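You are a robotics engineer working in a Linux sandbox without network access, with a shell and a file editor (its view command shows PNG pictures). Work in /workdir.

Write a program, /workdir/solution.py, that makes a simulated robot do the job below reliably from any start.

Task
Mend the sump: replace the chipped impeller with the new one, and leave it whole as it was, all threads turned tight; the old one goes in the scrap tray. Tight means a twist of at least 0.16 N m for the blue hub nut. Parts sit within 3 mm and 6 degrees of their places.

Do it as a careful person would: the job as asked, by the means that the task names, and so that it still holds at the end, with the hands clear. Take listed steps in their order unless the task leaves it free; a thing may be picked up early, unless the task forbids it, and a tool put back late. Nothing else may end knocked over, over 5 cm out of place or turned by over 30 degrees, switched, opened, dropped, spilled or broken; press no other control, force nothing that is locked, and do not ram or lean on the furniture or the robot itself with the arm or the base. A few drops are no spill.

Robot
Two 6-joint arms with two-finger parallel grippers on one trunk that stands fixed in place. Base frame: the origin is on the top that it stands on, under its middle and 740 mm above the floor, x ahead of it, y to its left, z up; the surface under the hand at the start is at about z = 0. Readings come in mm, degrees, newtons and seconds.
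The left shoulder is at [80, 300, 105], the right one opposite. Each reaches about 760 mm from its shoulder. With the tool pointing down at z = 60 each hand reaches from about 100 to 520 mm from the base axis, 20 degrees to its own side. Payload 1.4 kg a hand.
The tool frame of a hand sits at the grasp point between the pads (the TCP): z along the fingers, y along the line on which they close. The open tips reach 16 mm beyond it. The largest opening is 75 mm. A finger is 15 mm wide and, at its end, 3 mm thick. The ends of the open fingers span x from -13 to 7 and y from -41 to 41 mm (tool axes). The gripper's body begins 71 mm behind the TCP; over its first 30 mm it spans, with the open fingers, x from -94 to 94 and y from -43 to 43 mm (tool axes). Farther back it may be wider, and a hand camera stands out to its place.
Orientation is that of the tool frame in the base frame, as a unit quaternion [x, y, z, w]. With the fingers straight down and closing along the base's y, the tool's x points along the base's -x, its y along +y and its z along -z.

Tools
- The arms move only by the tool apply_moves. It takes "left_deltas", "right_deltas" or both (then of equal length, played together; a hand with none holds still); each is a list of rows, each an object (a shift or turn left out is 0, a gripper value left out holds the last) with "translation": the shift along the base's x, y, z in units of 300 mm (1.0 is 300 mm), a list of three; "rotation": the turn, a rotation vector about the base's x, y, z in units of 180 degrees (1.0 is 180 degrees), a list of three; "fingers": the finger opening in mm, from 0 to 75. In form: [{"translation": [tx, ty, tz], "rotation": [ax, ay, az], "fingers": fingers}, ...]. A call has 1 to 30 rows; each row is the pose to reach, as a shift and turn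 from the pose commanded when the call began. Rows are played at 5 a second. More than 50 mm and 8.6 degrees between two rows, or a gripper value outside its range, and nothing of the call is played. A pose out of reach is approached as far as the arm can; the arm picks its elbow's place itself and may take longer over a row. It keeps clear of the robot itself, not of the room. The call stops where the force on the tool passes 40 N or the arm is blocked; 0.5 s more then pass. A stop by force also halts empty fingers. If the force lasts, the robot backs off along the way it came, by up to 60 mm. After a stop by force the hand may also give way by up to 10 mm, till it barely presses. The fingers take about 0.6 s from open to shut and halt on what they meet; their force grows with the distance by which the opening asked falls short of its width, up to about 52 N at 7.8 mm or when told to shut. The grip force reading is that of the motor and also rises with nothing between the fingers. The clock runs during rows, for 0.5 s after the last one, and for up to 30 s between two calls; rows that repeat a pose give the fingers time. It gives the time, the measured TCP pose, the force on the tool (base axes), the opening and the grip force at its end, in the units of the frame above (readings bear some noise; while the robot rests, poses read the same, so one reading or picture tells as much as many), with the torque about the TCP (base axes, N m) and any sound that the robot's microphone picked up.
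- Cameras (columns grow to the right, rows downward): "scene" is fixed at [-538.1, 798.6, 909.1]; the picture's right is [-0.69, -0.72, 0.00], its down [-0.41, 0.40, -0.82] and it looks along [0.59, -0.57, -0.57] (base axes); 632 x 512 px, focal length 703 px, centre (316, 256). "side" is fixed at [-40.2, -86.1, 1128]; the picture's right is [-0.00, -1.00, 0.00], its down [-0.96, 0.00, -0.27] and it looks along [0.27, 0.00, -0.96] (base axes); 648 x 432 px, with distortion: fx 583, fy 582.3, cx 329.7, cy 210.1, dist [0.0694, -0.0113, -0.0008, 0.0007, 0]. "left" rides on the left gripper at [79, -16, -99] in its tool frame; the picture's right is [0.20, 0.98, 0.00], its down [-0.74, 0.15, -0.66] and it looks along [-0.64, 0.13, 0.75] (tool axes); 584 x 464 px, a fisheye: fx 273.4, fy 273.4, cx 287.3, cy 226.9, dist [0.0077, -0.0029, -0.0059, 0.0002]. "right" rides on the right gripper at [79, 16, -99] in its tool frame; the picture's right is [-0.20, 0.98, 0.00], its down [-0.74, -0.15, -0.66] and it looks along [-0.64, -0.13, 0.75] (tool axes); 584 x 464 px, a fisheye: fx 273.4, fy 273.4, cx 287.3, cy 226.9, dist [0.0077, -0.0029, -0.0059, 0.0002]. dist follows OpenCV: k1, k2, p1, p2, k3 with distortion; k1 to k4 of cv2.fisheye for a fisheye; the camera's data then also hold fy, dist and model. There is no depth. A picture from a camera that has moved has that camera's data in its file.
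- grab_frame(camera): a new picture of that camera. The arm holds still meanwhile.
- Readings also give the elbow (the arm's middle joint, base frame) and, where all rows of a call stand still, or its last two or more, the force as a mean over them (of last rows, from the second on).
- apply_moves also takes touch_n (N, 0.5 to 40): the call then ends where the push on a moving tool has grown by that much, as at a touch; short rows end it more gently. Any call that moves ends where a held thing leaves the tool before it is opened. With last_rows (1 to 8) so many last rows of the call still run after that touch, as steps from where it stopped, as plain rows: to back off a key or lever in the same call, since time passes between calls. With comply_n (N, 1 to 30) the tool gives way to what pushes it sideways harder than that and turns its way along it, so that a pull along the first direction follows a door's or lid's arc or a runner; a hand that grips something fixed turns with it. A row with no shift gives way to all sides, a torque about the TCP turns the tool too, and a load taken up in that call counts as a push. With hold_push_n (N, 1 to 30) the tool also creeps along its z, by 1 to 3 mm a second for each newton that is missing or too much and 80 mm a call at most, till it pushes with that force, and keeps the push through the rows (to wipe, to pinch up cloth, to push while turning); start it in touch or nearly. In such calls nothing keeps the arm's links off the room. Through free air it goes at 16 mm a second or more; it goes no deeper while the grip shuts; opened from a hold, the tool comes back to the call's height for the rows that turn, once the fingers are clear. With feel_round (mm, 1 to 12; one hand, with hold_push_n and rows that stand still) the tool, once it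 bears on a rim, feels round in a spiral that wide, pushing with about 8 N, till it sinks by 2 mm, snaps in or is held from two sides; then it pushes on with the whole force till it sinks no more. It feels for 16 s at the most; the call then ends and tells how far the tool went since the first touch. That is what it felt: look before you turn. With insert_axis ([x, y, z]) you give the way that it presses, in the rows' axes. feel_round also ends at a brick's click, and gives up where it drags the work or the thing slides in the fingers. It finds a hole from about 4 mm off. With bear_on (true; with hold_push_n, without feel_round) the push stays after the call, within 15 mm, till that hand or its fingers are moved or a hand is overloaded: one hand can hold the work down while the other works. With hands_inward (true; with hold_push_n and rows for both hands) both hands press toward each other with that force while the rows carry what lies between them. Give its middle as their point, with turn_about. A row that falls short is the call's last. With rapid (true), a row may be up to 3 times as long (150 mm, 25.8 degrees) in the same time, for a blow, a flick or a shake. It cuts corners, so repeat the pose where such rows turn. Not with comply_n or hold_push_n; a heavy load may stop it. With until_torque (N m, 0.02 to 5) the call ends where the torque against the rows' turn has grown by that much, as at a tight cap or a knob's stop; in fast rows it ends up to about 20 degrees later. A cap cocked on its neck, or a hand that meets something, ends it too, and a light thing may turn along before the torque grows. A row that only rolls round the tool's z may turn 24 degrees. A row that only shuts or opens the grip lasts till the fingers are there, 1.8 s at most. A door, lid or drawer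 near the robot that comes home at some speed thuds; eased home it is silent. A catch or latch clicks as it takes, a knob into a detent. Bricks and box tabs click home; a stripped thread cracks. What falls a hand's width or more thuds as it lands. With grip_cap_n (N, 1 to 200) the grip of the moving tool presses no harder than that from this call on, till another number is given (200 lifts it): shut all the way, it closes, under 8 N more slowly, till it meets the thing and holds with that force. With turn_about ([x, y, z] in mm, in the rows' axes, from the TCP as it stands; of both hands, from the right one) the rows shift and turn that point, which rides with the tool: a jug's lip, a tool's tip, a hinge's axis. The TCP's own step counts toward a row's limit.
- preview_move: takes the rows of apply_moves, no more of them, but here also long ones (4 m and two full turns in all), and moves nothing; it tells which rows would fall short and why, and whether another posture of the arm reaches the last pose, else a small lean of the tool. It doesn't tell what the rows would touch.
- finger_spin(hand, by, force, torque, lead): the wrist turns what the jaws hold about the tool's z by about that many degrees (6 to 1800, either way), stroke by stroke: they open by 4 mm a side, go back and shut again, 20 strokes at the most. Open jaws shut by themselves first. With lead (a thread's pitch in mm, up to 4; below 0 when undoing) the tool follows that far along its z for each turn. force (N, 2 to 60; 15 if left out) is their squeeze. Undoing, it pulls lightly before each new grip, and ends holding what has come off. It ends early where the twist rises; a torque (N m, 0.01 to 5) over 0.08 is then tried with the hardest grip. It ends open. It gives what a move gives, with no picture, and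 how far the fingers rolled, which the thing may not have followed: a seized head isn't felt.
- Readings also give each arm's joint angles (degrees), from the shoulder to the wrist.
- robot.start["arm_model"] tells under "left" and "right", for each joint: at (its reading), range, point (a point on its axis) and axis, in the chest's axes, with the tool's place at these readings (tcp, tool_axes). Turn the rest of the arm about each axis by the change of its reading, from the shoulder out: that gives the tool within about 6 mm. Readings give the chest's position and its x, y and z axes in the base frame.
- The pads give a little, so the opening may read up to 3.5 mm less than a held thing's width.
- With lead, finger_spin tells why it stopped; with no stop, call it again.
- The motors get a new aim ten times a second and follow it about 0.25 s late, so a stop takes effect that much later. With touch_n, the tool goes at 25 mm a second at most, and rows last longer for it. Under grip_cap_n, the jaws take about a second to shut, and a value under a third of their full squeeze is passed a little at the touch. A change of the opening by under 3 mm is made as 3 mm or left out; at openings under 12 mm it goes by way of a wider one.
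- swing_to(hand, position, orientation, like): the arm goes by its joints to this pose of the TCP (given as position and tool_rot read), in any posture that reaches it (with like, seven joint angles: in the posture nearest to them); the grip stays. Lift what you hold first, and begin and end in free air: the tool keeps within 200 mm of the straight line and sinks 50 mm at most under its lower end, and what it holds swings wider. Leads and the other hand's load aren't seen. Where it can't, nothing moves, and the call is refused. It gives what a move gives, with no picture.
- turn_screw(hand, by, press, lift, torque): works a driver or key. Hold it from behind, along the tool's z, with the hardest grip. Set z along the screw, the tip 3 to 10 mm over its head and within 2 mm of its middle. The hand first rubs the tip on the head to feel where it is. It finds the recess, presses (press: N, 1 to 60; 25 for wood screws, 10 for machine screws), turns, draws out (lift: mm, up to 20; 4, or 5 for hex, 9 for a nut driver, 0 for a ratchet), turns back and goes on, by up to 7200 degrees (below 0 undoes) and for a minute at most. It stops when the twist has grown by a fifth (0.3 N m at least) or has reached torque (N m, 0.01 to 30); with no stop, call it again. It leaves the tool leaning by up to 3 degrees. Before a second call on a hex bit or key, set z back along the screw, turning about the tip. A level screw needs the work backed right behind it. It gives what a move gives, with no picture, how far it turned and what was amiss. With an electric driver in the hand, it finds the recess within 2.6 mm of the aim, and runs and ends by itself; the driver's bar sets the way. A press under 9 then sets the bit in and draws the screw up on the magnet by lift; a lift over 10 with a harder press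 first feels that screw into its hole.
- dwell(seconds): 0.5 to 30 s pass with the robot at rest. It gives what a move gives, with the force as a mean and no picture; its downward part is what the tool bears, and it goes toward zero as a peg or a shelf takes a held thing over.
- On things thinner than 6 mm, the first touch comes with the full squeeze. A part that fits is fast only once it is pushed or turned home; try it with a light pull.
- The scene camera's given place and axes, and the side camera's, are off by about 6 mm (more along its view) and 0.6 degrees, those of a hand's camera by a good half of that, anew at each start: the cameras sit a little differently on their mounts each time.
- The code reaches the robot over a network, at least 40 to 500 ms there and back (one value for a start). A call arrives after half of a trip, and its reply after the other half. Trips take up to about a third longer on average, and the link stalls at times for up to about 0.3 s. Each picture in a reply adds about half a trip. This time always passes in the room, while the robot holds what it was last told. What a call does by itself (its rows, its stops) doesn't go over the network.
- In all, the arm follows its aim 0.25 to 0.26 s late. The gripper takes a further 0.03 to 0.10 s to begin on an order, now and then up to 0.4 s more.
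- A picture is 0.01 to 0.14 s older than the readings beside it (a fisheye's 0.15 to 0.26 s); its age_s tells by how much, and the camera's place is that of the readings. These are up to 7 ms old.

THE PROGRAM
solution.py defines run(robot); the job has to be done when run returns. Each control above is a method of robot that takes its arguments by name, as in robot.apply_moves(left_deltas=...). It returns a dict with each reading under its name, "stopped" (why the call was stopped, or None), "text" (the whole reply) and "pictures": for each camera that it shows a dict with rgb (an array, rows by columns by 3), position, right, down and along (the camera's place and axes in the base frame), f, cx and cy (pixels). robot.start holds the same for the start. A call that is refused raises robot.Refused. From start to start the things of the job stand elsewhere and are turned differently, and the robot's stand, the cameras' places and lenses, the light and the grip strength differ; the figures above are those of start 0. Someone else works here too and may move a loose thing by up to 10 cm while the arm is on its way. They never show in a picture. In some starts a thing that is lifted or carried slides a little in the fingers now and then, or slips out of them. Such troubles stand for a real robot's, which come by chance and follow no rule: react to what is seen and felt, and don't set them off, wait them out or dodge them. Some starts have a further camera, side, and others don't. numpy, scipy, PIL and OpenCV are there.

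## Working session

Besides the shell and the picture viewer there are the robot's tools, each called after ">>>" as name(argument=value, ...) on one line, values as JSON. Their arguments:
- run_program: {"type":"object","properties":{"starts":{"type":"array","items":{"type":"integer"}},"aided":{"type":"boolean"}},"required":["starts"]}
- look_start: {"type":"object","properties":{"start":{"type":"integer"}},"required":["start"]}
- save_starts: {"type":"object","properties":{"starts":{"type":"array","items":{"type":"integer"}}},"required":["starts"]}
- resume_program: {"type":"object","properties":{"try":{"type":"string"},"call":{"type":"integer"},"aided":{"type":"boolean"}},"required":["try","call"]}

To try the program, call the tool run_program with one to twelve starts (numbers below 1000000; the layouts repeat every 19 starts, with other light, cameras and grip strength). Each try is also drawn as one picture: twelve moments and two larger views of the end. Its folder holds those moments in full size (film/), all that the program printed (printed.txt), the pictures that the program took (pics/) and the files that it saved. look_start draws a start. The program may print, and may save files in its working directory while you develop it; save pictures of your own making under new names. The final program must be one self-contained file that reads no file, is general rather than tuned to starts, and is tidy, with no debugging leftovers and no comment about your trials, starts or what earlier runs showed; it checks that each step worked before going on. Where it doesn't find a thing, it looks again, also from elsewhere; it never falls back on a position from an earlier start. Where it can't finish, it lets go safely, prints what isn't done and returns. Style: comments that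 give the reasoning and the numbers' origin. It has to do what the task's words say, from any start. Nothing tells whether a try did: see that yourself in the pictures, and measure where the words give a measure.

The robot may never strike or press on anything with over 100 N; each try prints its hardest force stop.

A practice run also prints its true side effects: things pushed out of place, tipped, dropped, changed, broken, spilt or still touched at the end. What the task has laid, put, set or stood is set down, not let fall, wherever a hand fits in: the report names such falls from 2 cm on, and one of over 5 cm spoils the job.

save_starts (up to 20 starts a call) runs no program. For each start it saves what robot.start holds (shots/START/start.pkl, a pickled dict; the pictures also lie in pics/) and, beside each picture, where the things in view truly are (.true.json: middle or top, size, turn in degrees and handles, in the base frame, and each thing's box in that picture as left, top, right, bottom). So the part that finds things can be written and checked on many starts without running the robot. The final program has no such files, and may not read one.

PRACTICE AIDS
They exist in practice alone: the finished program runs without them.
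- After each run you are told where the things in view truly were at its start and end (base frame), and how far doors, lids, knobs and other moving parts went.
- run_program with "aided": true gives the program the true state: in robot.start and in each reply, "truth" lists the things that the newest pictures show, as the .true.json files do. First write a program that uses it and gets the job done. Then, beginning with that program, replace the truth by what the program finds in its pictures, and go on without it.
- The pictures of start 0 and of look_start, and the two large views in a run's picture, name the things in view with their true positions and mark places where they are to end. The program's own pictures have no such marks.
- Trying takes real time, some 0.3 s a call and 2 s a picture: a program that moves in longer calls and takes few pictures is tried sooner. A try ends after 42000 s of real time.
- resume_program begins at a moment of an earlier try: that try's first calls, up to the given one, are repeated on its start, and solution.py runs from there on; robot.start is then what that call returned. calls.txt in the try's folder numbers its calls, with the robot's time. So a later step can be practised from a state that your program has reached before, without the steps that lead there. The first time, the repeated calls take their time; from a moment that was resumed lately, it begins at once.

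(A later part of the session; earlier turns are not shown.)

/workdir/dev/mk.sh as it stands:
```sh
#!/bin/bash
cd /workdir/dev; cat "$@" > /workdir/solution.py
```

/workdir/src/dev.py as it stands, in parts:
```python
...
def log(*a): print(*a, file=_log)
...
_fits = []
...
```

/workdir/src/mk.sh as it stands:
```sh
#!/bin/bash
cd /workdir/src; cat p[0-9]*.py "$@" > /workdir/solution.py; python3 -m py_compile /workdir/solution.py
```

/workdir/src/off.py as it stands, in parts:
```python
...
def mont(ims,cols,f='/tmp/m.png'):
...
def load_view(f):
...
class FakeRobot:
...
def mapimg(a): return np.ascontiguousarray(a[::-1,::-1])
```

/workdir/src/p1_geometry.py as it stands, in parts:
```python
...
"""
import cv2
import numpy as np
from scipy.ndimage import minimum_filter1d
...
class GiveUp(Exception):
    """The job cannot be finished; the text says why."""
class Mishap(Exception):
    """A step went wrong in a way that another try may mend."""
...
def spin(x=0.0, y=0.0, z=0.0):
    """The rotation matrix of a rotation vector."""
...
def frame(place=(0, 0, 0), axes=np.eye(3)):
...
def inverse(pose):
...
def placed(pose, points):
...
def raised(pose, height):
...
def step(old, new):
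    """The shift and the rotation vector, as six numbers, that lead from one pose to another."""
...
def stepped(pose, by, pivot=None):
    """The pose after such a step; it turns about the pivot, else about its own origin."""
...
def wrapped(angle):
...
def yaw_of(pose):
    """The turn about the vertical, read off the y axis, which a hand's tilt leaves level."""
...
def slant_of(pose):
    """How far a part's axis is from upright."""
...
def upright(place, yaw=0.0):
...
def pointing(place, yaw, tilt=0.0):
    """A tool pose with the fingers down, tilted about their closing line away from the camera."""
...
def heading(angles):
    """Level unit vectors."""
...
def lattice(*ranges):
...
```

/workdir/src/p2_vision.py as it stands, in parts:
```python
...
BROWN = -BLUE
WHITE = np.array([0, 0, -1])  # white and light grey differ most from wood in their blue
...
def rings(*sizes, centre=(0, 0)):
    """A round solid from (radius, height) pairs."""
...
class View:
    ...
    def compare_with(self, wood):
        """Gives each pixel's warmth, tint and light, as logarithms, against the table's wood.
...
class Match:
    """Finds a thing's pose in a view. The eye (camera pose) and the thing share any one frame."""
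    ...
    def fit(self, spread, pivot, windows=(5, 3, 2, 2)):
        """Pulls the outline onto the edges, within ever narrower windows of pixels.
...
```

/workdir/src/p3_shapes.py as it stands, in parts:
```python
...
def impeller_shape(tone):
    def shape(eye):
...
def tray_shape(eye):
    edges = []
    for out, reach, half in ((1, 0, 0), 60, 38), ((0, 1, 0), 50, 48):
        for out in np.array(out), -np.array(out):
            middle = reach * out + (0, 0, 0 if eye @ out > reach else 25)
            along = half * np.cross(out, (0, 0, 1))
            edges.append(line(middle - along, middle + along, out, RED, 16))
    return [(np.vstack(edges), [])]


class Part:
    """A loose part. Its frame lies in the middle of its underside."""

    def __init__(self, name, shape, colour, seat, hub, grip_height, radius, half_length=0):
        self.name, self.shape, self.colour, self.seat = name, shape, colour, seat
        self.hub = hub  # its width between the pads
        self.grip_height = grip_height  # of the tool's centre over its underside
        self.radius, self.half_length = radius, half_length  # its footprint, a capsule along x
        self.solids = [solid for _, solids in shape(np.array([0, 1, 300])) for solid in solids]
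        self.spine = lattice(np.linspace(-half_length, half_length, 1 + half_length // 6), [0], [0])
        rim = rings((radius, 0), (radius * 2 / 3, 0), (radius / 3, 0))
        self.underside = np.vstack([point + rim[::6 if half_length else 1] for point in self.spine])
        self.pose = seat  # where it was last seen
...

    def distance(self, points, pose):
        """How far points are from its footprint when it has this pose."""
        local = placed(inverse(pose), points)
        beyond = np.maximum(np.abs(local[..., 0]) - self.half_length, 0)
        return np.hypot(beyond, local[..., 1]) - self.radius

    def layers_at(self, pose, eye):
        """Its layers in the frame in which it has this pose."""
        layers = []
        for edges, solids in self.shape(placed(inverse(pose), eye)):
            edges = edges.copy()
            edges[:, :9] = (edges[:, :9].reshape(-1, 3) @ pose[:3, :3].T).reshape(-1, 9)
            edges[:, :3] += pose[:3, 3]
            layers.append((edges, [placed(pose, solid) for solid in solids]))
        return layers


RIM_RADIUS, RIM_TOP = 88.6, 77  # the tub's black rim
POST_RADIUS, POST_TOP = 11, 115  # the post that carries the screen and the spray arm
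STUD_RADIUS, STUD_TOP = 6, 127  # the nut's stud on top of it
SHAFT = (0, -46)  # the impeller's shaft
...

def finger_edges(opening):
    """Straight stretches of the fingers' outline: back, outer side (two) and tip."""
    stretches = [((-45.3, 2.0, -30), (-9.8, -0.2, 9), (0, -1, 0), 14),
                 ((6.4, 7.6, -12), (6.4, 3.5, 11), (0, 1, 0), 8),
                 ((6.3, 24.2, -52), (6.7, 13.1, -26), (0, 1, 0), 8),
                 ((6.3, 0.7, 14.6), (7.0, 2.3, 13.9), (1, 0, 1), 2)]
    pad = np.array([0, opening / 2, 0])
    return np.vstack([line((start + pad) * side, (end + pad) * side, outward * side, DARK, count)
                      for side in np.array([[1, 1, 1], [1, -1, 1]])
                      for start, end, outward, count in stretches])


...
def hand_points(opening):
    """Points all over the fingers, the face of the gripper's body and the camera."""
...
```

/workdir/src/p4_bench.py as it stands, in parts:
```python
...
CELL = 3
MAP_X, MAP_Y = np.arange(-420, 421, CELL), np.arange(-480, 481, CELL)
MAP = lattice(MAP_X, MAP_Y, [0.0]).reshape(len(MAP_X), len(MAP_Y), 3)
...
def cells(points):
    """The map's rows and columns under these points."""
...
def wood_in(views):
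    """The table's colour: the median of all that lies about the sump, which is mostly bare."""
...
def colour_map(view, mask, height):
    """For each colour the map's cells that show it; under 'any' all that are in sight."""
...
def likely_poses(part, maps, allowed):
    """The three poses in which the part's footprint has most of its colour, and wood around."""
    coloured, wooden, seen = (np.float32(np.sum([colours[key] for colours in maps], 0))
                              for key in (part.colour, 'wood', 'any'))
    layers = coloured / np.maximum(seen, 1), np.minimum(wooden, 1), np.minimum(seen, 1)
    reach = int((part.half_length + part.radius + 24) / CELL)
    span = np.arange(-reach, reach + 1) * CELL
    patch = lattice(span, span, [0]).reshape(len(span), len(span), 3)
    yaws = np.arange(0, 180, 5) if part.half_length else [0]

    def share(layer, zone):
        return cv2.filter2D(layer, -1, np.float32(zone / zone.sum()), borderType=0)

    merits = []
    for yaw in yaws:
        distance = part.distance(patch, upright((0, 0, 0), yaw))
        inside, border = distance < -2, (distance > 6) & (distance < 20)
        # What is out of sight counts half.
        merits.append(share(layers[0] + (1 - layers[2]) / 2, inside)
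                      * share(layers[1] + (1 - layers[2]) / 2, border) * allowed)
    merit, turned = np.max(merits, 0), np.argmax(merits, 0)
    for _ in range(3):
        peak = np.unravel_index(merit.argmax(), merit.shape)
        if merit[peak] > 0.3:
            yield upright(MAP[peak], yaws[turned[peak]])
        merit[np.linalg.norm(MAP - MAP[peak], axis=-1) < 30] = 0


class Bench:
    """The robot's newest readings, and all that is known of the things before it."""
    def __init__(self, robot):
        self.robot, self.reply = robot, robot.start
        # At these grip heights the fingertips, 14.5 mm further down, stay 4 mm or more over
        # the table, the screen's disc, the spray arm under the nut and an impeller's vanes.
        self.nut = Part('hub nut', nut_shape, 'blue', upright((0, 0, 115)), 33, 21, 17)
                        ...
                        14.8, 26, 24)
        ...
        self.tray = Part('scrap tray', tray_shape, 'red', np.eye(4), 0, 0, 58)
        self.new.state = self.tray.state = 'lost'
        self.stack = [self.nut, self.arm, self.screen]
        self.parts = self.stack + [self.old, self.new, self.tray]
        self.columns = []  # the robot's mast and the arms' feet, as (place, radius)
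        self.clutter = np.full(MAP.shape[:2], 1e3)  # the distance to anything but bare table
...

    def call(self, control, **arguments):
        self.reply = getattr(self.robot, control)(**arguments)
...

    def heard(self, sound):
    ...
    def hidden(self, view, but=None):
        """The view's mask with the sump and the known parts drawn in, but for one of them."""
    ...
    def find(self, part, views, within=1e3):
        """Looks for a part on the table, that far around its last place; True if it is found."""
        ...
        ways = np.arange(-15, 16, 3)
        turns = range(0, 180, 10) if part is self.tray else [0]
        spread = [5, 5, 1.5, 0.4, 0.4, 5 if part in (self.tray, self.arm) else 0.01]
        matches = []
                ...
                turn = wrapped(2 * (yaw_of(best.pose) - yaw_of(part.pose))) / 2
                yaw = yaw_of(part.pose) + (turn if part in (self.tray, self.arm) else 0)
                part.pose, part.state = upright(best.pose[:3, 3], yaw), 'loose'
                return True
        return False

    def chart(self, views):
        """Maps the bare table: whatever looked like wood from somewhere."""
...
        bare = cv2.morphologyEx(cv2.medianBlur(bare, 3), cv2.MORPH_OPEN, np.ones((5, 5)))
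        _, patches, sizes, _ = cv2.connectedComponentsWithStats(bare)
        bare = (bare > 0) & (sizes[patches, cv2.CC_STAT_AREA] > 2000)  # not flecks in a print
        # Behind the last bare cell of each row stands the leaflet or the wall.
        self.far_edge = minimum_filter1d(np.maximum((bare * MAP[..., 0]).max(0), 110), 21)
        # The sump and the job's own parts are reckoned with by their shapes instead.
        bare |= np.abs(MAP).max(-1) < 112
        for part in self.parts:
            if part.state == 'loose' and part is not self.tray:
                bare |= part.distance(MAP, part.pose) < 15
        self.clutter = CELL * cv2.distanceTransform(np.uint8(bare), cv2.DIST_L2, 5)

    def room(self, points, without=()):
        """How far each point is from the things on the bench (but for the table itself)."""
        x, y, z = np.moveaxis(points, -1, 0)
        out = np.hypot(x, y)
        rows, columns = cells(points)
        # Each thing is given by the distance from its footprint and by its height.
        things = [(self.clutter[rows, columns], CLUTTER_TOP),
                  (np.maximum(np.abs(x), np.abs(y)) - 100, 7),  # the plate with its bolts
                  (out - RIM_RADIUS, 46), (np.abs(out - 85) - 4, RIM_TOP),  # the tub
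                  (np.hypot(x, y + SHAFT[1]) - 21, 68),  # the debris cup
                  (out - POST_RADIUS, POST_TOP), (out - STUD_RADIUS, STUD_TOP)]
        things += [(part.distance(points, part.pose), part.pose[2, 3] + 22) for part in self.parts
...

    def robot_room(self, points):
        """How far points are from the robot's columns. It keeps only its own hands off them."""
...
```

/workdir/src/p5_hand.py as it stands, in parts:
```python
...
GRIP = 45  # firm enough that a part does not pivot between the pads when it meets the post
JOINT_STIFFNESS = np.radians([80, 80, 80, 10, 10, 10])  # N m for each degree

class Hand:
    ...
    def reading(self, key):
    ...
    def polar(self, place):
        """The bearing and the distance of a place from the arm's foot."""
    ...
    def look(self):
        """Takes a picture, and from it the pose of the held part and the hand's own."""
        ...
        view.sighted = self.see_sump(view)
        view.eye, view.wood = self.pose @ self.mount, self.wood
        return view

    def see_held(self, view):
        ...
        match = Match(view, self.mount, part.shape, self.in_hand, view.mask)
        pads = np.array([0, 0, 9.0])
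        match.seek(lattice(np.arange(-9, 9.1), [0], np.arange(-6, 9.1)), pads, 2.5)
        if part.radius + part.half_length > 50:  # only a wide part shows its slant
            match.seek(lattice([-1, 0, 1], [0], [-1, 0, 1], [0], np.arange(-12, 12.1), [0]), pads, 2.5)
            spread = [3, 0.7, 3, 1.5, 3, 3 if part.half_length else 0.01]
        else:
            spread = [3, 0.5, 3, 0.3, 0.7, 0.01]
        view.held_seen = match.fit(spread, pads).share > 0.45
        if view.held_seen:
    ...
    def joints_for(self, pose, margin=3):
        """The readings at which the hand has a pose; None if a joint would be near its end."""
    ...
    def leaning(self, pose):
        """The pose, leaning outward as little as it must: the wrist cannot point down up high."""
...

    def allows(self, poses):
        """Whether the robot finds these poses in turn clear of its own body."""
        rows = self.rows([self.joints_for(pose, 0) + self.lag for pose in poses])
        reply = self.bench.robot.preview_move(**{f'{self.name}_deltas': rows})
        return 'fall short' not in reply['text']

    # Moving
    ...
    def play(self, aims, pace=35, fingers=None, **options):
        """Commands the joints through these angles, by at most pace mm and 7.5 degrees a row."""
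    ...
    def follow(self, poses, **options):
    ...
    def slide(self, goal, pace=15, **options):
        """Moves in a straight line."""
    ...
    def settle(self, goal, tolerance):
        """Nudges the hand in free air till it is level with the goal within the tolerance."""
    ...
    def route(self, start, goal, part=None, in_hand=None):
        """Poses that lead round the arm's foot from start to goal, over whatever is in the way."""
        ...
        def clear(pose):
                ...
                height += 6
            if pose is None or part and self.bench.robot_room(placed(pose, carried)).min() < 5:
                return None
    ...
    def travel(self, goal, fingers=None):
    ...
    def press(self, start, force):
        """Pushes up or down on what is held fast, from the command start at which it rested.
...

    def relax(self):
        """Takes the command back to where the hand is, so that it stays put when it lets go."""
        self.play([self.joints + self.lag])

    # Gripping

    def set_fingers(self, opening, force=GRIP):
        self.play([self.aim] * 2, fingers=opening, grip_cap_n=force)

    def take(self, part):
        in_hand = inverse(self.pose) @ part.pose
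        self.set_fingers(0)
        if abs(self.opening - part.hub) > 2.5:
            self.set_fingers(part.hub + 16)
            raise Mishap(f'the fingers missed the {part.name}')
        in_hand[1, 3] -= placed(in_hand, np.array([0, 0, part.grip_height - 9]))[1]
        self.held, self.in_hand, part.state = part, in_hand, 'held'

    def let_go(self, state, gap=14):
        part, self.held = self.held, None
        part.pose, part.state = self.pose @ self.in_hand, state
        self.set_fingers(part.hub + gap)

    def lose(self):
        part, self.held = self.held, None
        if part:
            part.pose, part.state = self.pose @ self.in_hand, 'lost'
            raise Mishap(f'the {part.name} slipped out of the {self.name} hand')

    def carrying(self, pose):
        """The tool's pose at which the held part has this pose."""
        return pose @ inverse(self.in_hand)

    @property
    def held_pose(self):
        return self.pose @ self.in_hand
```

```bash
cd /workdir/src; python3 - <<'E'
p='/workdir/src/p3_shapes.py'; s=open(p).read()
a=s.index('class Part:'); b=s.index('    def layers_at')
s=s[:a]+'''class Part:
    """A loose part. Its frame lies in the middle of its underside."""

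    def __init__(self, name, shape, colour, seat, hub, grip_height, radius, core=(0, 0)):
        self.name, self.shape, self.colour, self.seat = name, shape, colour, seat
        self.hub = hub  # its width between the pads
        self.grip_height = grip_height  # of the pads' middle over its underside
        # Its footprint is all within the radius of a core with these half sides.
        self.radius, self.core = radius, np.array(core)
        self.round, self.reach = not any(core), radius + max(core)
        self.solids = [solid for _, solids in shape(np.array([0, 1, 300])) for solid in solids]
        self.spine = lattice(np.linspace(-core[0], core[0], 1 + core[0] // 6), [0], [0])
        rim = rings((radius, 0), (radius * 2 / 3, 0), (radius / 3, 0))
        self.underside = np.vstack([point + rim[::1 if self.round else 6] for point in self.spine])
        self.pose = seat  # where it was last seen
        self.state = 'seated'  # or 'held', 'loose' on the table, 'scrapped', 'lost'

    def distance(self, points, pose):
        """How far points are from its footprint when it has this pose."""
        beyond = np.maximum(np.abs(placed(inverse(pose), points)[..., :2]) - self.core, 0)
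        return np.linalg.norm(beyond, axis=-1) - self.radius

    def hold(self, turn, tilt):
        """Its pose in the frame of a tool that holds it by the hub, so turned and tilted."""
        return frame(PADS) @ inverse(pointing((0, 0, self.grip_height), turn, tilt))

'''+s[b:]
s=s.replace('''def finger_edges(opening):''','''PADS = np.array([0, 0, 9.0])  # the middle of the stretch of the pads that meets a hub


def finger_edges(opening):''')
s=s.replace('''    return [(np.vstack(edges), [])]


class Part''','''    return [(np.vstack(edges), [lattice([-60, 60], [-50, 50], [0, 25])])]


class Part''')
open(p,'w').write(s)

p='/workdir/src/p4_bench.py'; s=open(p).read()
s=s.replace("reach = int((part.half_length + part.radius + 24) / CELL)","reach = int((part.reach + 24) / CELL)")
s=s.replace("yaws = np.arange(0, 180, 5) if part.half_length else [0]","yaws = [0] if part.round else np.arange(0, 180, 5)")
s=s.replace("turns = range(0, 180, 10) if part is self.tray else [0]","turns = (0, 90) if part is self.tray else (0,)  # the tray is almost square")
s=s.replace("5 if part in (self.tray, self.arm) else 0.01]","0.01 if part.round else 5]")
s=s.replace("(turn if part in (self.tray, self.arm) else 0)","(0 if part.round else turn)")
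a=s.index("        # At these grip heights"); b=s.index("        self.new.state = ")
s=s[:a]+'''        # At these grip heights the fingertips, 5.5 mm further down, stay 4 mm or more over the
        # spray arm under the nut, the screen's disc and an impeller's vanes.
        self.nut = Part('hub nut', nut_shape, 'blue', upright((0, 0, 115)), 33, 12, 17)
        self.arm = Part('spray arm', spray_arm_shape, 'slate', upright((0, 0, 94), -90),
                        41.3, 11, 18, core=(132, 0))
        self.screen = Part('filter screen', screen_shape, 'white', upright((0, 0, 72)), 37, 14, 82)
        on_shaft = upright((*SHAFT, 47))
        self.old = Part('chipped impeller', impeller_shape(BROWN), 'brown', on_shaft, 14.8, 17, 24)
        self.new = Part('new impeller', impeller_shape(WHITE), 'white', on_shaft, 14.8, 17, 24)
        self.tray = Part('scrap tray', tray_shape, 'red', np.eye(4), 0, 0, 8, core=(52, 42))
'''+s[b:]
a=s.index("        self.columns = []"); b=s.index("    def call(")
s=s[:a]+'''        self.bare = np.ones(MAP.shape[:2], bool)  # the cells with nothing unknown on them
        self.clutter = np.full(MAP.shape[:2], 1e3)  # the distance to the nearest other cell
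        self.far_edge = np.full(len(MAP_Y), 1e3)

'''+s[b:]
a=s.index("    def chart(self"); b=s.index("    def room(")
s=s[:a]+'''    def chart(self, views):
        """Maps the bare table: whatever looked like wood from somewhere."""
        bare = np.uint8(np.any([colour_map(view, view.mask, 0)['wood'] for view in views], 0))
        bare = cv2.morphologyEx(cv2.medianBlur(bare, 3), cv2.MORPH_OPEN, np.ones((5, 5)))
        _, patches, sizes, _ = cv2.connectedComponentsWithStats(bare)
        bare = (bare > 0) & (sizes[patches, cv2.CC_STAT_AREA] > 2000)  # not flecks in a print
        # Behind the last bare cell of each row stands a leaflet or the wall.
        self.far_edge = minimum_filter1d(np.maximum((bare * MAP[..., 0]).max(0), 110), 21)
        self.bare = bare
        self.mark(np.abs(MAP).max(-1) < 112, True)  # the sump is reckoned with by its shape

    def mark(self, zone, bare):
        self.bare[zone] = bare
        self.clutter = CELL * cv2.distanceTransform(np.uint8(self.bare), cv2.DIST_L2, 5)

    def is_free(self, part, pose, view):
        """Whether a new view shows the part's place bare. What lies there is put on the map."""
        colours = colour_map(view, self.hidden(view), 0)
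        taken = cv2.erode(np.uint8(colours['any'] & ~colours['wood']), np.ones((3, 3))) > 0
        distance = part.distance(MAP, pose)
        if (taken & (distance < 0)).sum() < 4:
            return True
        self.mark(taken & (distance < 50), False)
        return False

'''+s[b:]
s=s[:s.index("    def robot_room")].rstrip()+'\n\n\n'
s=s.replace("part.pose, part.state = upright(best.pose[:3, 3], yaw), 'loose'\n","part.pose, part.state = upright(best.pose[:3, 3], yaw), 'loose'\n                self.mark(part.distance(MAP, part.pose) < 12, True)  # it is no longer unknown\n")
open(p,'w').write(s)

p='/workdir/src/p5_hand.py'; s=open(p).read()
s=s.replace("JOINT_STIFFNESS =","GAP = 14  # by so much the fingers open wider than a hub\nCOLUMN_RADIUS = 65  # of the robot's mast and of the arms' feet\nJOINT_STIFFNESS =",1)
s=s.replace('''        view.eye, view.wood = self.pose @ self.mount, self.wood
''','''        view.eye = self.pose @ self.mount
        if self.wood is not None:
            view.compare_with(self.wood)
''')
s=s.replace("        pads = np.array([0, 0, 9.0])\n","").replace(", pads,",", PADS,").replace("spread, pads)","spread, PADS)")
s=s.replace("if part.radius + part.half_length > 50:","if part.reach > 50:").replace("3 if part.half_length else 0.01","0.01 if part.round else 3")
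s=s.replace("if pose is None or part and self.bench.robot_room(placed(pose, carried)).min() < 5:","if pose is None or self.meets_robot(placed(pose, carried)):")
s=s.replace('''    def allows(self''','''    def meets_robot(self, points):
        """Whether points touch the mast or an arm's foot. The robot guards only its hands."""
        foot = self.chain.points[0, :2]
        columns = np.array([foot, (0, 0), foot * (1, -1)]) - self.origin[:2]
        return np.linalg.norm(points[:, None, :2] - columns, axis=-1).min() < COLUMN_RADIUS

    def allows(self''')
a=s.index("    def relax(self)")
s=s[:a]+'''    def relax(self):
        """Takes the command back to where the hand is, so that it stays put when it lets go."""
        self.play([self.joints + self.lag])

    def lower(self, goal):
        """Sinks to about the goal till something stops it, and tells how far above it that was.

        Friction drowns a light touch in the force reading; the hand's falling behind shows it.
        """
        for depth in (5, 9, 13):
            self.slide(raised(goal, -depth), pace=8)
            height = step(goal, self.pose)[2]
            if height + depth > 3.5:
                break
        return height

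    def comes_up(self):
        """Pulls upward with some 4 N, and tells whether the held part follows."""
        self.relax()
        start, rest = self.pose, self.aim
        self.follow([self.leaning(raised(start, 11))])
        if step(start, self.pose)[2] > 5:
            return True
        self.play([rest])
        return False

    # Gripping

    def set_fingers(self, opening, force=GRIP):
        self.play([self.aim] * 2, fingers=opening, grip_cap_n=force)

    def take(self, part, force=GRIP):
        self.set_fingers(0, force)
        if abs(self.opening - part.hub) > 2.5:
            self.set_fingers(part.hub + GAP)
            raise Mishap(f'the fingers missed the {part.name}')
        in_hand = inverse(self.pose) @ part.pose
        in_hand[1, 3] -= placed(in_hand, np.array([0, 0, part.grip_height]))[1]  # the pads centre it
        self.held, self.in_hand, part.state = part, in_hand, 'held'

    def let_go(self, state):
        part, self.held = self.held, None
        pose = self.pose @ self.in_hand
        part.pose, part.state = upright(pose[:3, 3], yaw_of(pose)), state
        self.set_fingers(part.hub + GAP)

    def lose(self):
        part, self.held = self.held, None
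        if part:
            part.pose, part.state = self.pose @ self.in_hand, 'lost'
            raise Mishap(f'the {part.name} slipped out of the {self.name} hand')

    def carrying(self, pose):
        """The tool's pose at which the held part has this pose."""
        return pose @ inverse(self.in_hand)

    @property
    def held_pose(self):
        return self.pose @ self.in_hand


'''
open(p,'w').write(s)
E
cat > p6_plan.py <<'E'
# ---------------------------------------------------------------------------------------------
# Planning: which hand takes a part how, and where the parts wait
# ---------------------------------------------------------------------------------------------

STROKE = 120  # the nut's turn between two grips: half of what the wrist can roll
PITCH = 1.75  # of the nut's thread
Carry = namedtuple('Carry', 'cost hand grip goal')  # grip: the part's pose in the tool's frame


class Planner:
    def __init__(self, bench, hands):
        self.bench, self.hands = bench, hands
        self.berths = {}  # where the parts of the stack are to wait

    def lift_from(self, part, pose):
        """How far a part has to rise straight before it may move sideways."""
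        if pose[2, 3] < 30:
            return 30
        return (STUD_TOP if part in self.bench.stack else RIM_TOP) + 6 - pose[2, 3]

    def holds(self, hand, part, pose, tilt):
        """The turns at which the hand can hold a part in a pose, each with its cost."""
        bench = self.bench
        # Whatever sits over a part is off while that part is handled.
        gone = bench.parts[:min(bench.parts.index(part), 3)]
        gone = [other for other in gone if other.state == 'seated'] + [part]
        gone += [bench.tray] if part is bench.old else []
        screwed = part is bench.nut and pose[2, 3] > POST_TOP - 10
        points, lift = hand_points(part.hub + GAP), self.lift_from(part, pose)
        found = {}
        for turn in range(0, 360, 15 if part.round else 180):
            tool = pose @ inverse(part.hold(turn, tilt))
            roll = wrapped(yaw_of(tool) - hand.polar(tool[:3, 3])[0] - screwed * STROKE / 2)
            room = bench.room(placed(tool, points), gone).min() if abs(roll) < 110 else 0
            strokes = [stepped(tool, np.r_[0, 0, 0, 0, 0, -back], pose[:3, 3])
                       for back in (np.linspace(0, STROKE, 5) if screwed else [0])]
            if room > 2 and all(hand.joints_for(raised(stroke, height)) is not None
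                                for height in (lift, 0) for stroke in strokes):
                found[turn] = abs(roll) / 30 + max(10 - room, 0)
        return found

    def carry(self, part, goals):
        """The best way to take a part to one of the goals, given as (cost, pose); or None."""
        offers = [(cost + 0.6 * tilt + abs(out - 300) / 40, k, tilt, hand)
                  for k, (cost, goal) in enumerate(goals) for hand in self.hands
                  for tilt in range(0, 28, 3) if 120 < (out := hand.polar(goal[:3, 3])[1]) < 530]
        takes = functools.cache(lambda hand, tilt: self.holds(hand, part, part.pose, tilt))
        best = None
        for cost, k, tilt, hand in sorted(offers, key=lambda offer: offer[0]):
            if best and cost > best.cost - 3:
                break
            goal = goals[k][1]
            puts = takes(hand, tilt) and self.holds(hand, part, goal, tilt)
            # The screen and the spray arm are to end turned as they were.
            strict = goal is part.seat and part.reach > 50
            pairs = [(cost + takes(hand, tilt)[first] + puts[last]
                      + strict * abs(wrapped(last - first)) / 3, first, last)
                     for first in takes(hand, tilt) for last in puts]
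            for total, first, last in sorted(pairs):
                way = Carry(total, hand, part.hold(first, tilt), goal @ upright((0, 0, 0), last - first))
                if best and total > best.cost:
                    break
                if self.works(part, way):
                    best = way
        return best

    def works(self, part, way):
        hand = way.hand
        ends = [pose @ inverse(way.grip) for pose in (part.pose, way.goal)]
        tops = [raised(end, self.lift_from(part, pose))
                for end, pose in zip(ends, (part.pose, way.goal))]
        return all(map(hand.allows, ends)) and hand.route(*tops, part, way.grip) is not None

    def places_for(self, part):
        """Poses on the bare table with their costs: roomy ones near the sump are best."""
        bench = self.bench
        table = MAP[::5, ::5].reshape(-1, 3)
        others = {other: pose for other, pose in self.berths.items()
                  if other is not part and other.state == 'seated'}
        room = np.min([bench.room(MAP, [part] + [p for p in bench.stack if p.state == 'seated'])]
                      + [other.distance(MAP, pose) for other, pose in others.items()], 0)
        places = []
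        for yaw in [0] if part.round else range(0, 180, 15):
            spines = table[:, None] + part.spine @ spin(z=yaw).T
            spare = room[cells(spines)].min(1) - part.radius
            costs = np.maximum(30 - spare, 0) / 2 + np.linalg.norm(table, axis=1) / 60
            places += [(cost, upright(place, yaw))
                       for cost, place in zip(costs[spare > 6], table[spare > 6])]
        return places

    def find_berths(self):
        """Gives each part that is still on the post a place to wait, the big ones first."""
        bench = self.bench
        for order in (bench.arm, bench.screen, bench.nut), (bench.screen, bench.arm, bench.nut):
            self.berths = {}
            for part in order:
                if part.state == 'seated':
                    way = self.carry(part, self.places_for(part))
                    if way is None:
                        break
                    self.berths[part] = way.goal
            else:
                return
        raise GiveUp('there is no room on the table for the parts')


E
git mv -k p6_job.py p7_job.py 2>/dev/null || mv p6_job.py p7_job.py
cat > p7_job.py <<'E'
# ---------------------------------------------------------------------------------------------
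# The job
# ---------------------------------------------------------------------------------------------

NUT_GRIP = 20  # the pads then slip at about 0.5 N m, which spares the thread
TIGHT = 0.38  # N m as read: the 0.16 asked for, 0.1 of the wrist's friction, and a reserve


class Job:
    def __init__(self, robot):
        self.bench = Bench(robot)
        self.hands = [Hand(self.bench, name) for name in ('left', 'right')]
        self.planner = Planner(self.bench, self.hands)
        self.undone = 0  # how far the nut is from where it was tight

    # Looking round

    def lookout(self, hand, bearing=-15, out=220, roll=0):
        """A pose high over the bench, by default the hand's rest. Angles count inward."""
        bearing, roll = -hand.side * bearing, -hand.side * roll
        return pointing(hand.foot + heading(bearing) * out + (0, 0, 185), bearing + roll)

    def make_way(self, hand=None):
        for other in self.hands:
            rest = self.lookout(other)
            if other is not hand and np.linalg.norm(step(other.pose, rest)[:3]) > 30:
                other.travel(rest)

    def survey(self):
        """Both hands look all over the bench. This calibrates them, too."""
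        views = []
        for hand in self.hands:
            self.make_way(hand)
            seen = []
            for post in (10, 260, 25), (50, 250, 0), (85, 190, -35), (30, 180, -40), (-15, 220, 0):
                hand.travel(self.lookout(hand, *post), fingers=75)
                view = hand.look()
                seen += [view] if view.sighted or len(hand.sightings) >= 3 else []
            if len(hand.sightings) < 3:
                raise Mishap(f'the {hand.name} hand has not seen the sump')
            hand.wood = wood_in(seen)
            for view in seen:
                view.compare_with(hand.wood)
            views += seen
        self.bench.chart(views)
        for part in self.bench.parts:
            if part.state in ('loose', 'lost') and not self.bench.find(part, views):
                part.state = 'lost'

    def begin(self):
        for hand in self.hands:
            hand.slide(self.lookout(hand), pace=30)
        self.survey()
        self.planner.find_berths()

    def over(self, hand, place):
        """A pose from which the hand has a free view of a place on the table."""
        bearing, out = hand.polar(place)
        return pointing(hand.foot + heading(bearing) * np.clip(out - 30, 170, 400) + (0, 0, 175),
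                        bearing)

    def search(self, hand, part):
        """Finds a part that is not where it was: it may have been moved, or have fallen."""
        views = []
        for aside in (0, 0, 0), (-70, 70, 0), (-70, -70, 0):
            hand.travel(self.over(hand, part.pose[:3, 3] + aside), fingers=75)
            views.append(hand.look())
            if self.bench.find(part, views, within=160):
                return
        part.state = 'lost'
        raise Mishap(f'the {part.name} is not where it was')

    # Taking and setting down

    def plan(self, part, goal):
        way = self.planner.carry(part, [(0, goal)])
        if way is None:
            raise Mishap(f'neither hand can take the {part.name} where it belongs')
        self.make_way(way.hand)
        return way

    def reach_for(self, part, goal):
        """Brings open fingers round the part's hub, ready to take it to the goal."""
        for _ in range(4):
            way = self.plan(part, goal)
            hand, before = way.hand, part.pose
            tool = part.pose @ inverse(way.grip)
            seated = part.state == 'seated'
            hand.travel(raised(tool, 165 - tool[2, 3] if seated else 65), fingers=75)
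            view = hand.look()
            if seated:
                self.see_seated(part, view)
            elif not self.bench.find(part, [view], within=130):
                self.search(hand, part)
                continue
            change = step(before, part.pose)
            if np.linalg.norm(change[:3]) < 15 and abs(change[5]) < 10:
                tool = part.pose @ inverse(way.grip)
                hand.slide(raised(tool, 25), fingers=part.hub + GAP)
                hand.settle(raised(tool, 20), 2)
                hand.slide(tool)
                hand.settle(tool, 0.8)
                return way
        raise Mishap(f'the {part.name} does not stay in one place')

    def see_seated(self, part, view):
        """Finds how the spray arm is turned, for it spins freely."""
        if part is self.bench.arm:
            matches = [Match(view, view.eye, part.shape, part.pose @ upright((0, 0, 0), turn), view.mask)
                       .fit([1, 1, 1, 0.3, 0.3, 5], part.seat[:3, 3], (8, 5, 3, 2))
                       for turn in range(-90, 90, 5)]
            best = max(matches, key=lambda match: match.count)
            part.pose = upright(part.seat[:3, 3], yaw_of(best.pose))

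    def lift(self, hand):
        part = hand.held
        top = hand.carrying(raised(part.pose, self.planner.lift_from(part, part.pose)))
        hand.slide(top, pace=10)
        hand.settle(top, 2)
        if step(hand.pose, top)[2] > 4:
            raise Mishap(f'the {part.name} sticks')
        hand.look()

    def set_down(self, hand, pose, state):
        name = hand.held.name
        hand.travel(raised(hand.carrying(pose), 50))
        hand.look()
        hand.slide(raised(hand.carrying(pose), 14))
        hand.settle(raised(hand.carrying(pose), 10), 3)
        if hand.lower(hand.carrying(pose)) > 7:
            raise Mishap(f'something is in the way of the {name}')
        hand.relax()
        hand.let_go(state)
        hand.slide(raised(hand.pose, 55))

    def free_berth(self, part):
        """The place where a part is to wait, after a new look at it."""
        for _ in range(4):
            berth = self.planner.berths[part]
            hand = self.plan(part, berth).hand
            hand.travel(self.over(hand, berth[:3, 3]), fingers=75)
            if self.bench.is_free(part, berth, hand.look()):
                return berth
            self.planner.find_berths()
        raise Mishap(f'no place stays free for the {part.name}')

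    # The nut

    def stroke(self, way, start, end):
        """The tool's poses as it turns with the nut; 0 is where an undoing stroke ends."""
        height = self.bench.nut.seat[2, 3] + self.undone * PITCH / 360
        yaw = yaw_of(way.goal if way.goal[2, 3] > 50 else self.bench.nut.seat)
        angles = np.linspace(start, end, 2 + int(abs(end - start) / 7.6))[1:]
        return [upright((0, 0, height), yaw + angle) @ inverse(way.grip) for angle in angles]

    def undo_nut(self, way):
        hand, nut = way.hand, self.bench.nut
        top = nut.pose
        while self.undone < 3600:
            back = self.stroke(way, 0, -STROKE)
            hand.follow(back)
            hand.settle(back[-1], 1.2)
            nut.pose = back[-1] @ way.grip
            hand.take(nut, NUT_GRIP)
            self.undone += STROKE
            turn = self.stroke(way, -STROKE, 0)
            # Towards the stroke's end the hand pulls, so that a free nut comes up at once.
            hand.follow([raised(pose, pull) for pose, pull in zip(turn, np.linspace(0, 10, len(turn)))])
            if step(turn[-1], hand.pose)[2] > 6:
                nut.pose = turn[-1] @ way.grip
                hand.set_fingers(0)
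                return
            hand.follow(turn[-1:])
            hand.let_go('seated')
            nut.pose = turn[-1] @ way.grip
        raise GiveUp('the nut does not come off')

    def tighten_nut(self, way):
        hand, nut = way.hand, self.bench.nut
        while self.undone > -720:
            if not hand.held:
                back = self.stroke(way, -STROKE, 0)
                hand.follow(back)
                hand.settle(back[-1], 1.2)
                nut.pose = back[-1] @ way.grip
                hand.take(nut, NUT_GRIP)
            self.undone -= STROKE
            turn = [raised(pose, -3) for pose in self.stroke(way, 0, -STROKE)]
            if not hand.follow(turn, until_torque=0.12):
                # The twist has begun to rise: go on by 3 degrees at a time.
                for angle in np.arange(wrapped(yaw_of(hand.pose) - yaw_of(turn[-1])), 0, -3):
                    hand.follow([stepped(turn[-1], np.r_[0, 0, 0, 0, 0, angle], nut.seat[:3, 3])])
                    if abs(hand.reading('torque')[2]) > TIGHT:
                        hand.relax()
                        hand.let_go('seated')
                        return
            hand.let_go('seated')
        raise Mishap('the nut does not draw tight')

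    # The steps

    def take_off(self, part):
        way = self.reach_for(part, self.free_berth(part))
        if part is self.bench.nut:
            self.undo_nut(way)
        else:
            way.hand.take(part)
        self.lift(way.hand)
        self.set_down(way.hand, way.goal, 'loose')

    def scrap(self, part):
        bench = self.bench
        way = self.reach_for(part, raised(bench.tray.pose, 4))
        hand = way.hand
        hand.take(part)
        rest, start = hand.aim, hand.pose
        for force in range(6, 37, 3):
            hand.press(rest, force)
            if step(start, hand.pose)[2] > 6:
                break
        else:
            raise Mishap(f'the {part.name} does not come off')
        hand.relax()
        self.lift(hand)
        hand.travel(self.over(hand, bench.tray.pose[:3, 3]))
        if not bench.find(bench.tray, [hand.look()], within=130):
            raise Mishap('the tray is not where it was')
        self.set_down(hand, upright((*bench.tray.pose[:2, 3], 4), yaw_of(way.goal)), 'scrapped')

    def fit_impeller(self, part):
        way = self.reach_for(part, part.seat)
        hand = way.hand
        hand.take(part)
        self.lift(hand)
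        hand.travel(raised(hand.carrying(way.goal), 90))
        hand.look()
        hand.slide(raised(hand.carrying(way.goal), 20))
        hand.look()
        for height in 16, 13, 10, 7, 4:
            hand.settle(raised(hand.carrying(way.goal), height), 0.5)
        hand.lower(hand.carrying(way.goal))
        hand.relax()
        rest = hand.aim
        for force in range(6, 34, 3):
            hand.press(rest, -force)
            if self.bench.heard('snap'):
                break
        hand.play([rest])
        if hand.comes_up():
            raise Mishap(f'the {part.name} has not snapped on')
        hand.let_go('seated')
        hand.slide(raised(hand.pose, 90))

    def put_on(self, part):
        way = self.reach_for(part, part.seat)
        hand = way.hand
        hand.take(part)
        self.lift(hand)

        def at(height):
            return hand.carrying(upright((0, 0, height), yaw_of(way.goal)))

        hand.travel(at(STUD_TOP + 10))
        hand.look()
        if part is self.bench.nut:
            for height in 6, 3:
                hand.settle(at(STUD_TOP + height), 0.5)
            hand.lower(at(STUD_TOP - 1))
            hand.relax()
            hand.set_fingers(0, NUT_GRIP)
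            self.tighten_nut(way)
        else:
            hand.settle(at(STUD_TOP + 4), 1.5)
            hand.slide(at(POST_TOP + 8))
            hand.look()
            for height in 8, 5, 2.5:
                hand.settle(at(POST_TOP + height), 0.4)
            if hand.lower(at(POST_TOP - 5)) > 3:
                raise Mishap(f'the {part.name} stands on the post')
            if hand.lower(at(part.seat[2, 3])) > 3:
                raise Mishap(f'the {part.name} sticks on the post')
            hand.relax()
            hand.let_go('seated')
        hand.slide(raised(hand.pose, 165 - hand.pose[2, 3]))
        hand.look()


def run(robot):
    job = Job(robot)
    bench = job.bench
    job.begin()
    for part in bench.stack:
        job.take_off(part)
    job.scrap(bench.old)
    job.fit_impeller(bench.new)
    for part in bench.stack[::-1]:
        job.put_on(part)
    job.make_way()


E
python3 - <<'E'
p='/workdir/src/p1_geometry.py'; s=open(p).read()
s=s.replace('import cv2\n','import functools\nfrom collections import namedtuple\n\nimport cv2\n',1)
open(p,'w').write(s)
p='/workdir/src/p5_hand.py'; s=open(p).read()
s=s.replace('''    def allows(self, poses):
        """Whether the robot finds these poses in turn clear of its own body."""
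        rows = self.rows([self.joints_for(pose, 0) + self.lag for pose in poses])
        reply = self.bench.robot.preview_move(**{f'{self.name}_deltas': rows})
        return 'fall short' not in reply['text']
''','''    def allows(self, pose):
        """Whether the robot finds a pose clear of its own body, when coming from above."""
        aims = [self.joints_for(self.leaning(raised(pose, height)), 0) for height in (60, -8)]
        rows = self.rows(aims)
        reply = self.bench.robot.preview_move(**{f'{self.name}_deltas': rows})
        return 'fall short' not in reply['text']
''')
open(p,'w').write(s)
E
cat > /tmp/a.py <<'E'
exec(open('/workdir/src/off.py').read())
FakeRobot.preview_move=lambda s,**k:{'text':''}
ims=[]
for st in (4,13):
  vs=[load_view(f) for f in sorted(glob.glob(f'/workdir/runs/022_start{st}/look_*.pkl'))]
  job=Job(FakeRobot(st)); b=job.bench
  for h in job.hands:
    wood=wood_in([v for v in vs if v.hand==h.name])
    for v in vs:
        if v.hand==h.name: v.compare_with(wood); h.origin=v.e['origin']; h.offsets=v.e['offsets']
  b.chart(vs)
  for part in (b.tray,b.new): b.find(part,vs)
  t=time.process_time()
  job.planner.find_berths(); print('t',time.process_time()-t)
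  im=cv2.applyColorMap(np.uint8(np.clip(b.room(MAP)*2,0,255)),2)
  for part,goal in list(job.planner.berths.items())+[(b.old,raised(b.tray.pose,4)),(b.new,b.new.seat)]:
    t=time.process_time(); w=job.planner.carry(part,[(0,goal)])
    if w is None: print(part.name,None); continue
    T0,T1=part.pose@inverse(w.grip),w.goal@inverse(w.grip)
    print(st,part.name,w.hand.name,round(w.cost,1),goal[:3,3],'yaws',round(yaw_of(T0)),round(yaw_of(T1)),'tilt',round(180-slant_of(T0)),round(time.process_time()-t,1))
    im[part.distance(MAP,goal)<0]=255
  ims.append(mapimg(im))
mont([cv2.resize(i,None,fx=1.4,fy=1.4) for i in ims],2)
E
python3 /tmp/a.py
```

```text
t 3.8449948999999997
4 spray arm right 7.2 [-150.   60.    0.] yaws 90 90 tilt 0 0.1
4 filter screen right 2.5 [ -75. -435.    0.] yaws 105 -45 tilt 0 0.2
4 hub nut right 9.0 [  60. -180.    0.] yaws 90 45 tilt 3 0.3
4 chipped impeller right 2.2 [   0.82 -273.7     0.18] yaws 15 -16 tilt 0 0.2
new impeller None
t 5.214659403000001
13 spray arm left 10.8 [ 15. 165.   0.] yaws -90 0 tilt 6 0.1
13 filter screen left 6.5 [-225. -210.    0.] yaws -30 -75 tilt 6 0.4
13 hub nut left 9.1 [-150.  -75.    0.] yaws 30 -60 tilt 6 0.5
13 chipped impeller right 12.3 [  31.98 -268.33   -4.52] yaws 15 30 tilt 12 0.4
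new impeller None
```

```bash
cd /workdir/src; cat >> dev.py <<'E'
_carry = Planner.carry
def _logged_carry(self, part, goals):
    t = time.process_time(); w = _carry(self, part, goals)
    if w is None: log('  PLAN', part.name, None); return w
    T0, T1 = part.pose @ inverse(w.grip), w.goal @ inverse(w.grip)
    log('  PLAN', part.name, w.hand.name, f'cost {w.cost:.1f} from', part.pose[:3, 3].round(), 'to', w.goal[:3, 3].round(), f'yaws {yaw_of(T0):.0f} {yaw_of(T1):.0f} tilt {180 - slant_of(T0):.0f} cpu {time.process_time() - t:.1f}')
    return w
Planner.carry = _logged_carry
_find = Bench.find
def _logged_find(self, part, views, **kw):
    ok = _find(self, part, views, **kw); log('  FIND', part.name, ok, part.pose[:3, 3].round(1), f'yaw {yaw_of(part.pose):.1f}', *_fits[-2:]); _fits.clear(); return ok
Bench.find = _logged_find
_allows = Hand.allows
def _logged_allows(self, pose):
    ok = _allows(self, pose)
    if not ok: log('  refused', self.name, pose[:3, 3].round(), f'yaw {yaw_of(pose):.0f}')
    return ok
Hand.allows = _logged_allows
E
cat > d_plan.py <<'E'
def run(robot):
    job = Job(robot); b = job.bench; pl = job.planner
    job.begin()
    for p in b.stack:
        w = pl.carry(p, [(0, pl.berths[p])]); p.pose, p.state = w.goal, 'loose'
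    pl.carry(b.old, [(0, raised(b.tray.pose, 4))]); b.old.state = 'scrapped'
    pl.carry(b.new, [(0, b.new.seat)]); b.new.state = 'seated'; b.new.pose = b.new.seat
    for p in b.stack[::-1]:
        pl.carry(p, [(0, p.seat)]); p.pose, p.state = p.seat, 'seated'
E
./mk.sh d_plan.py dev.py
```

```text
(no output)
```

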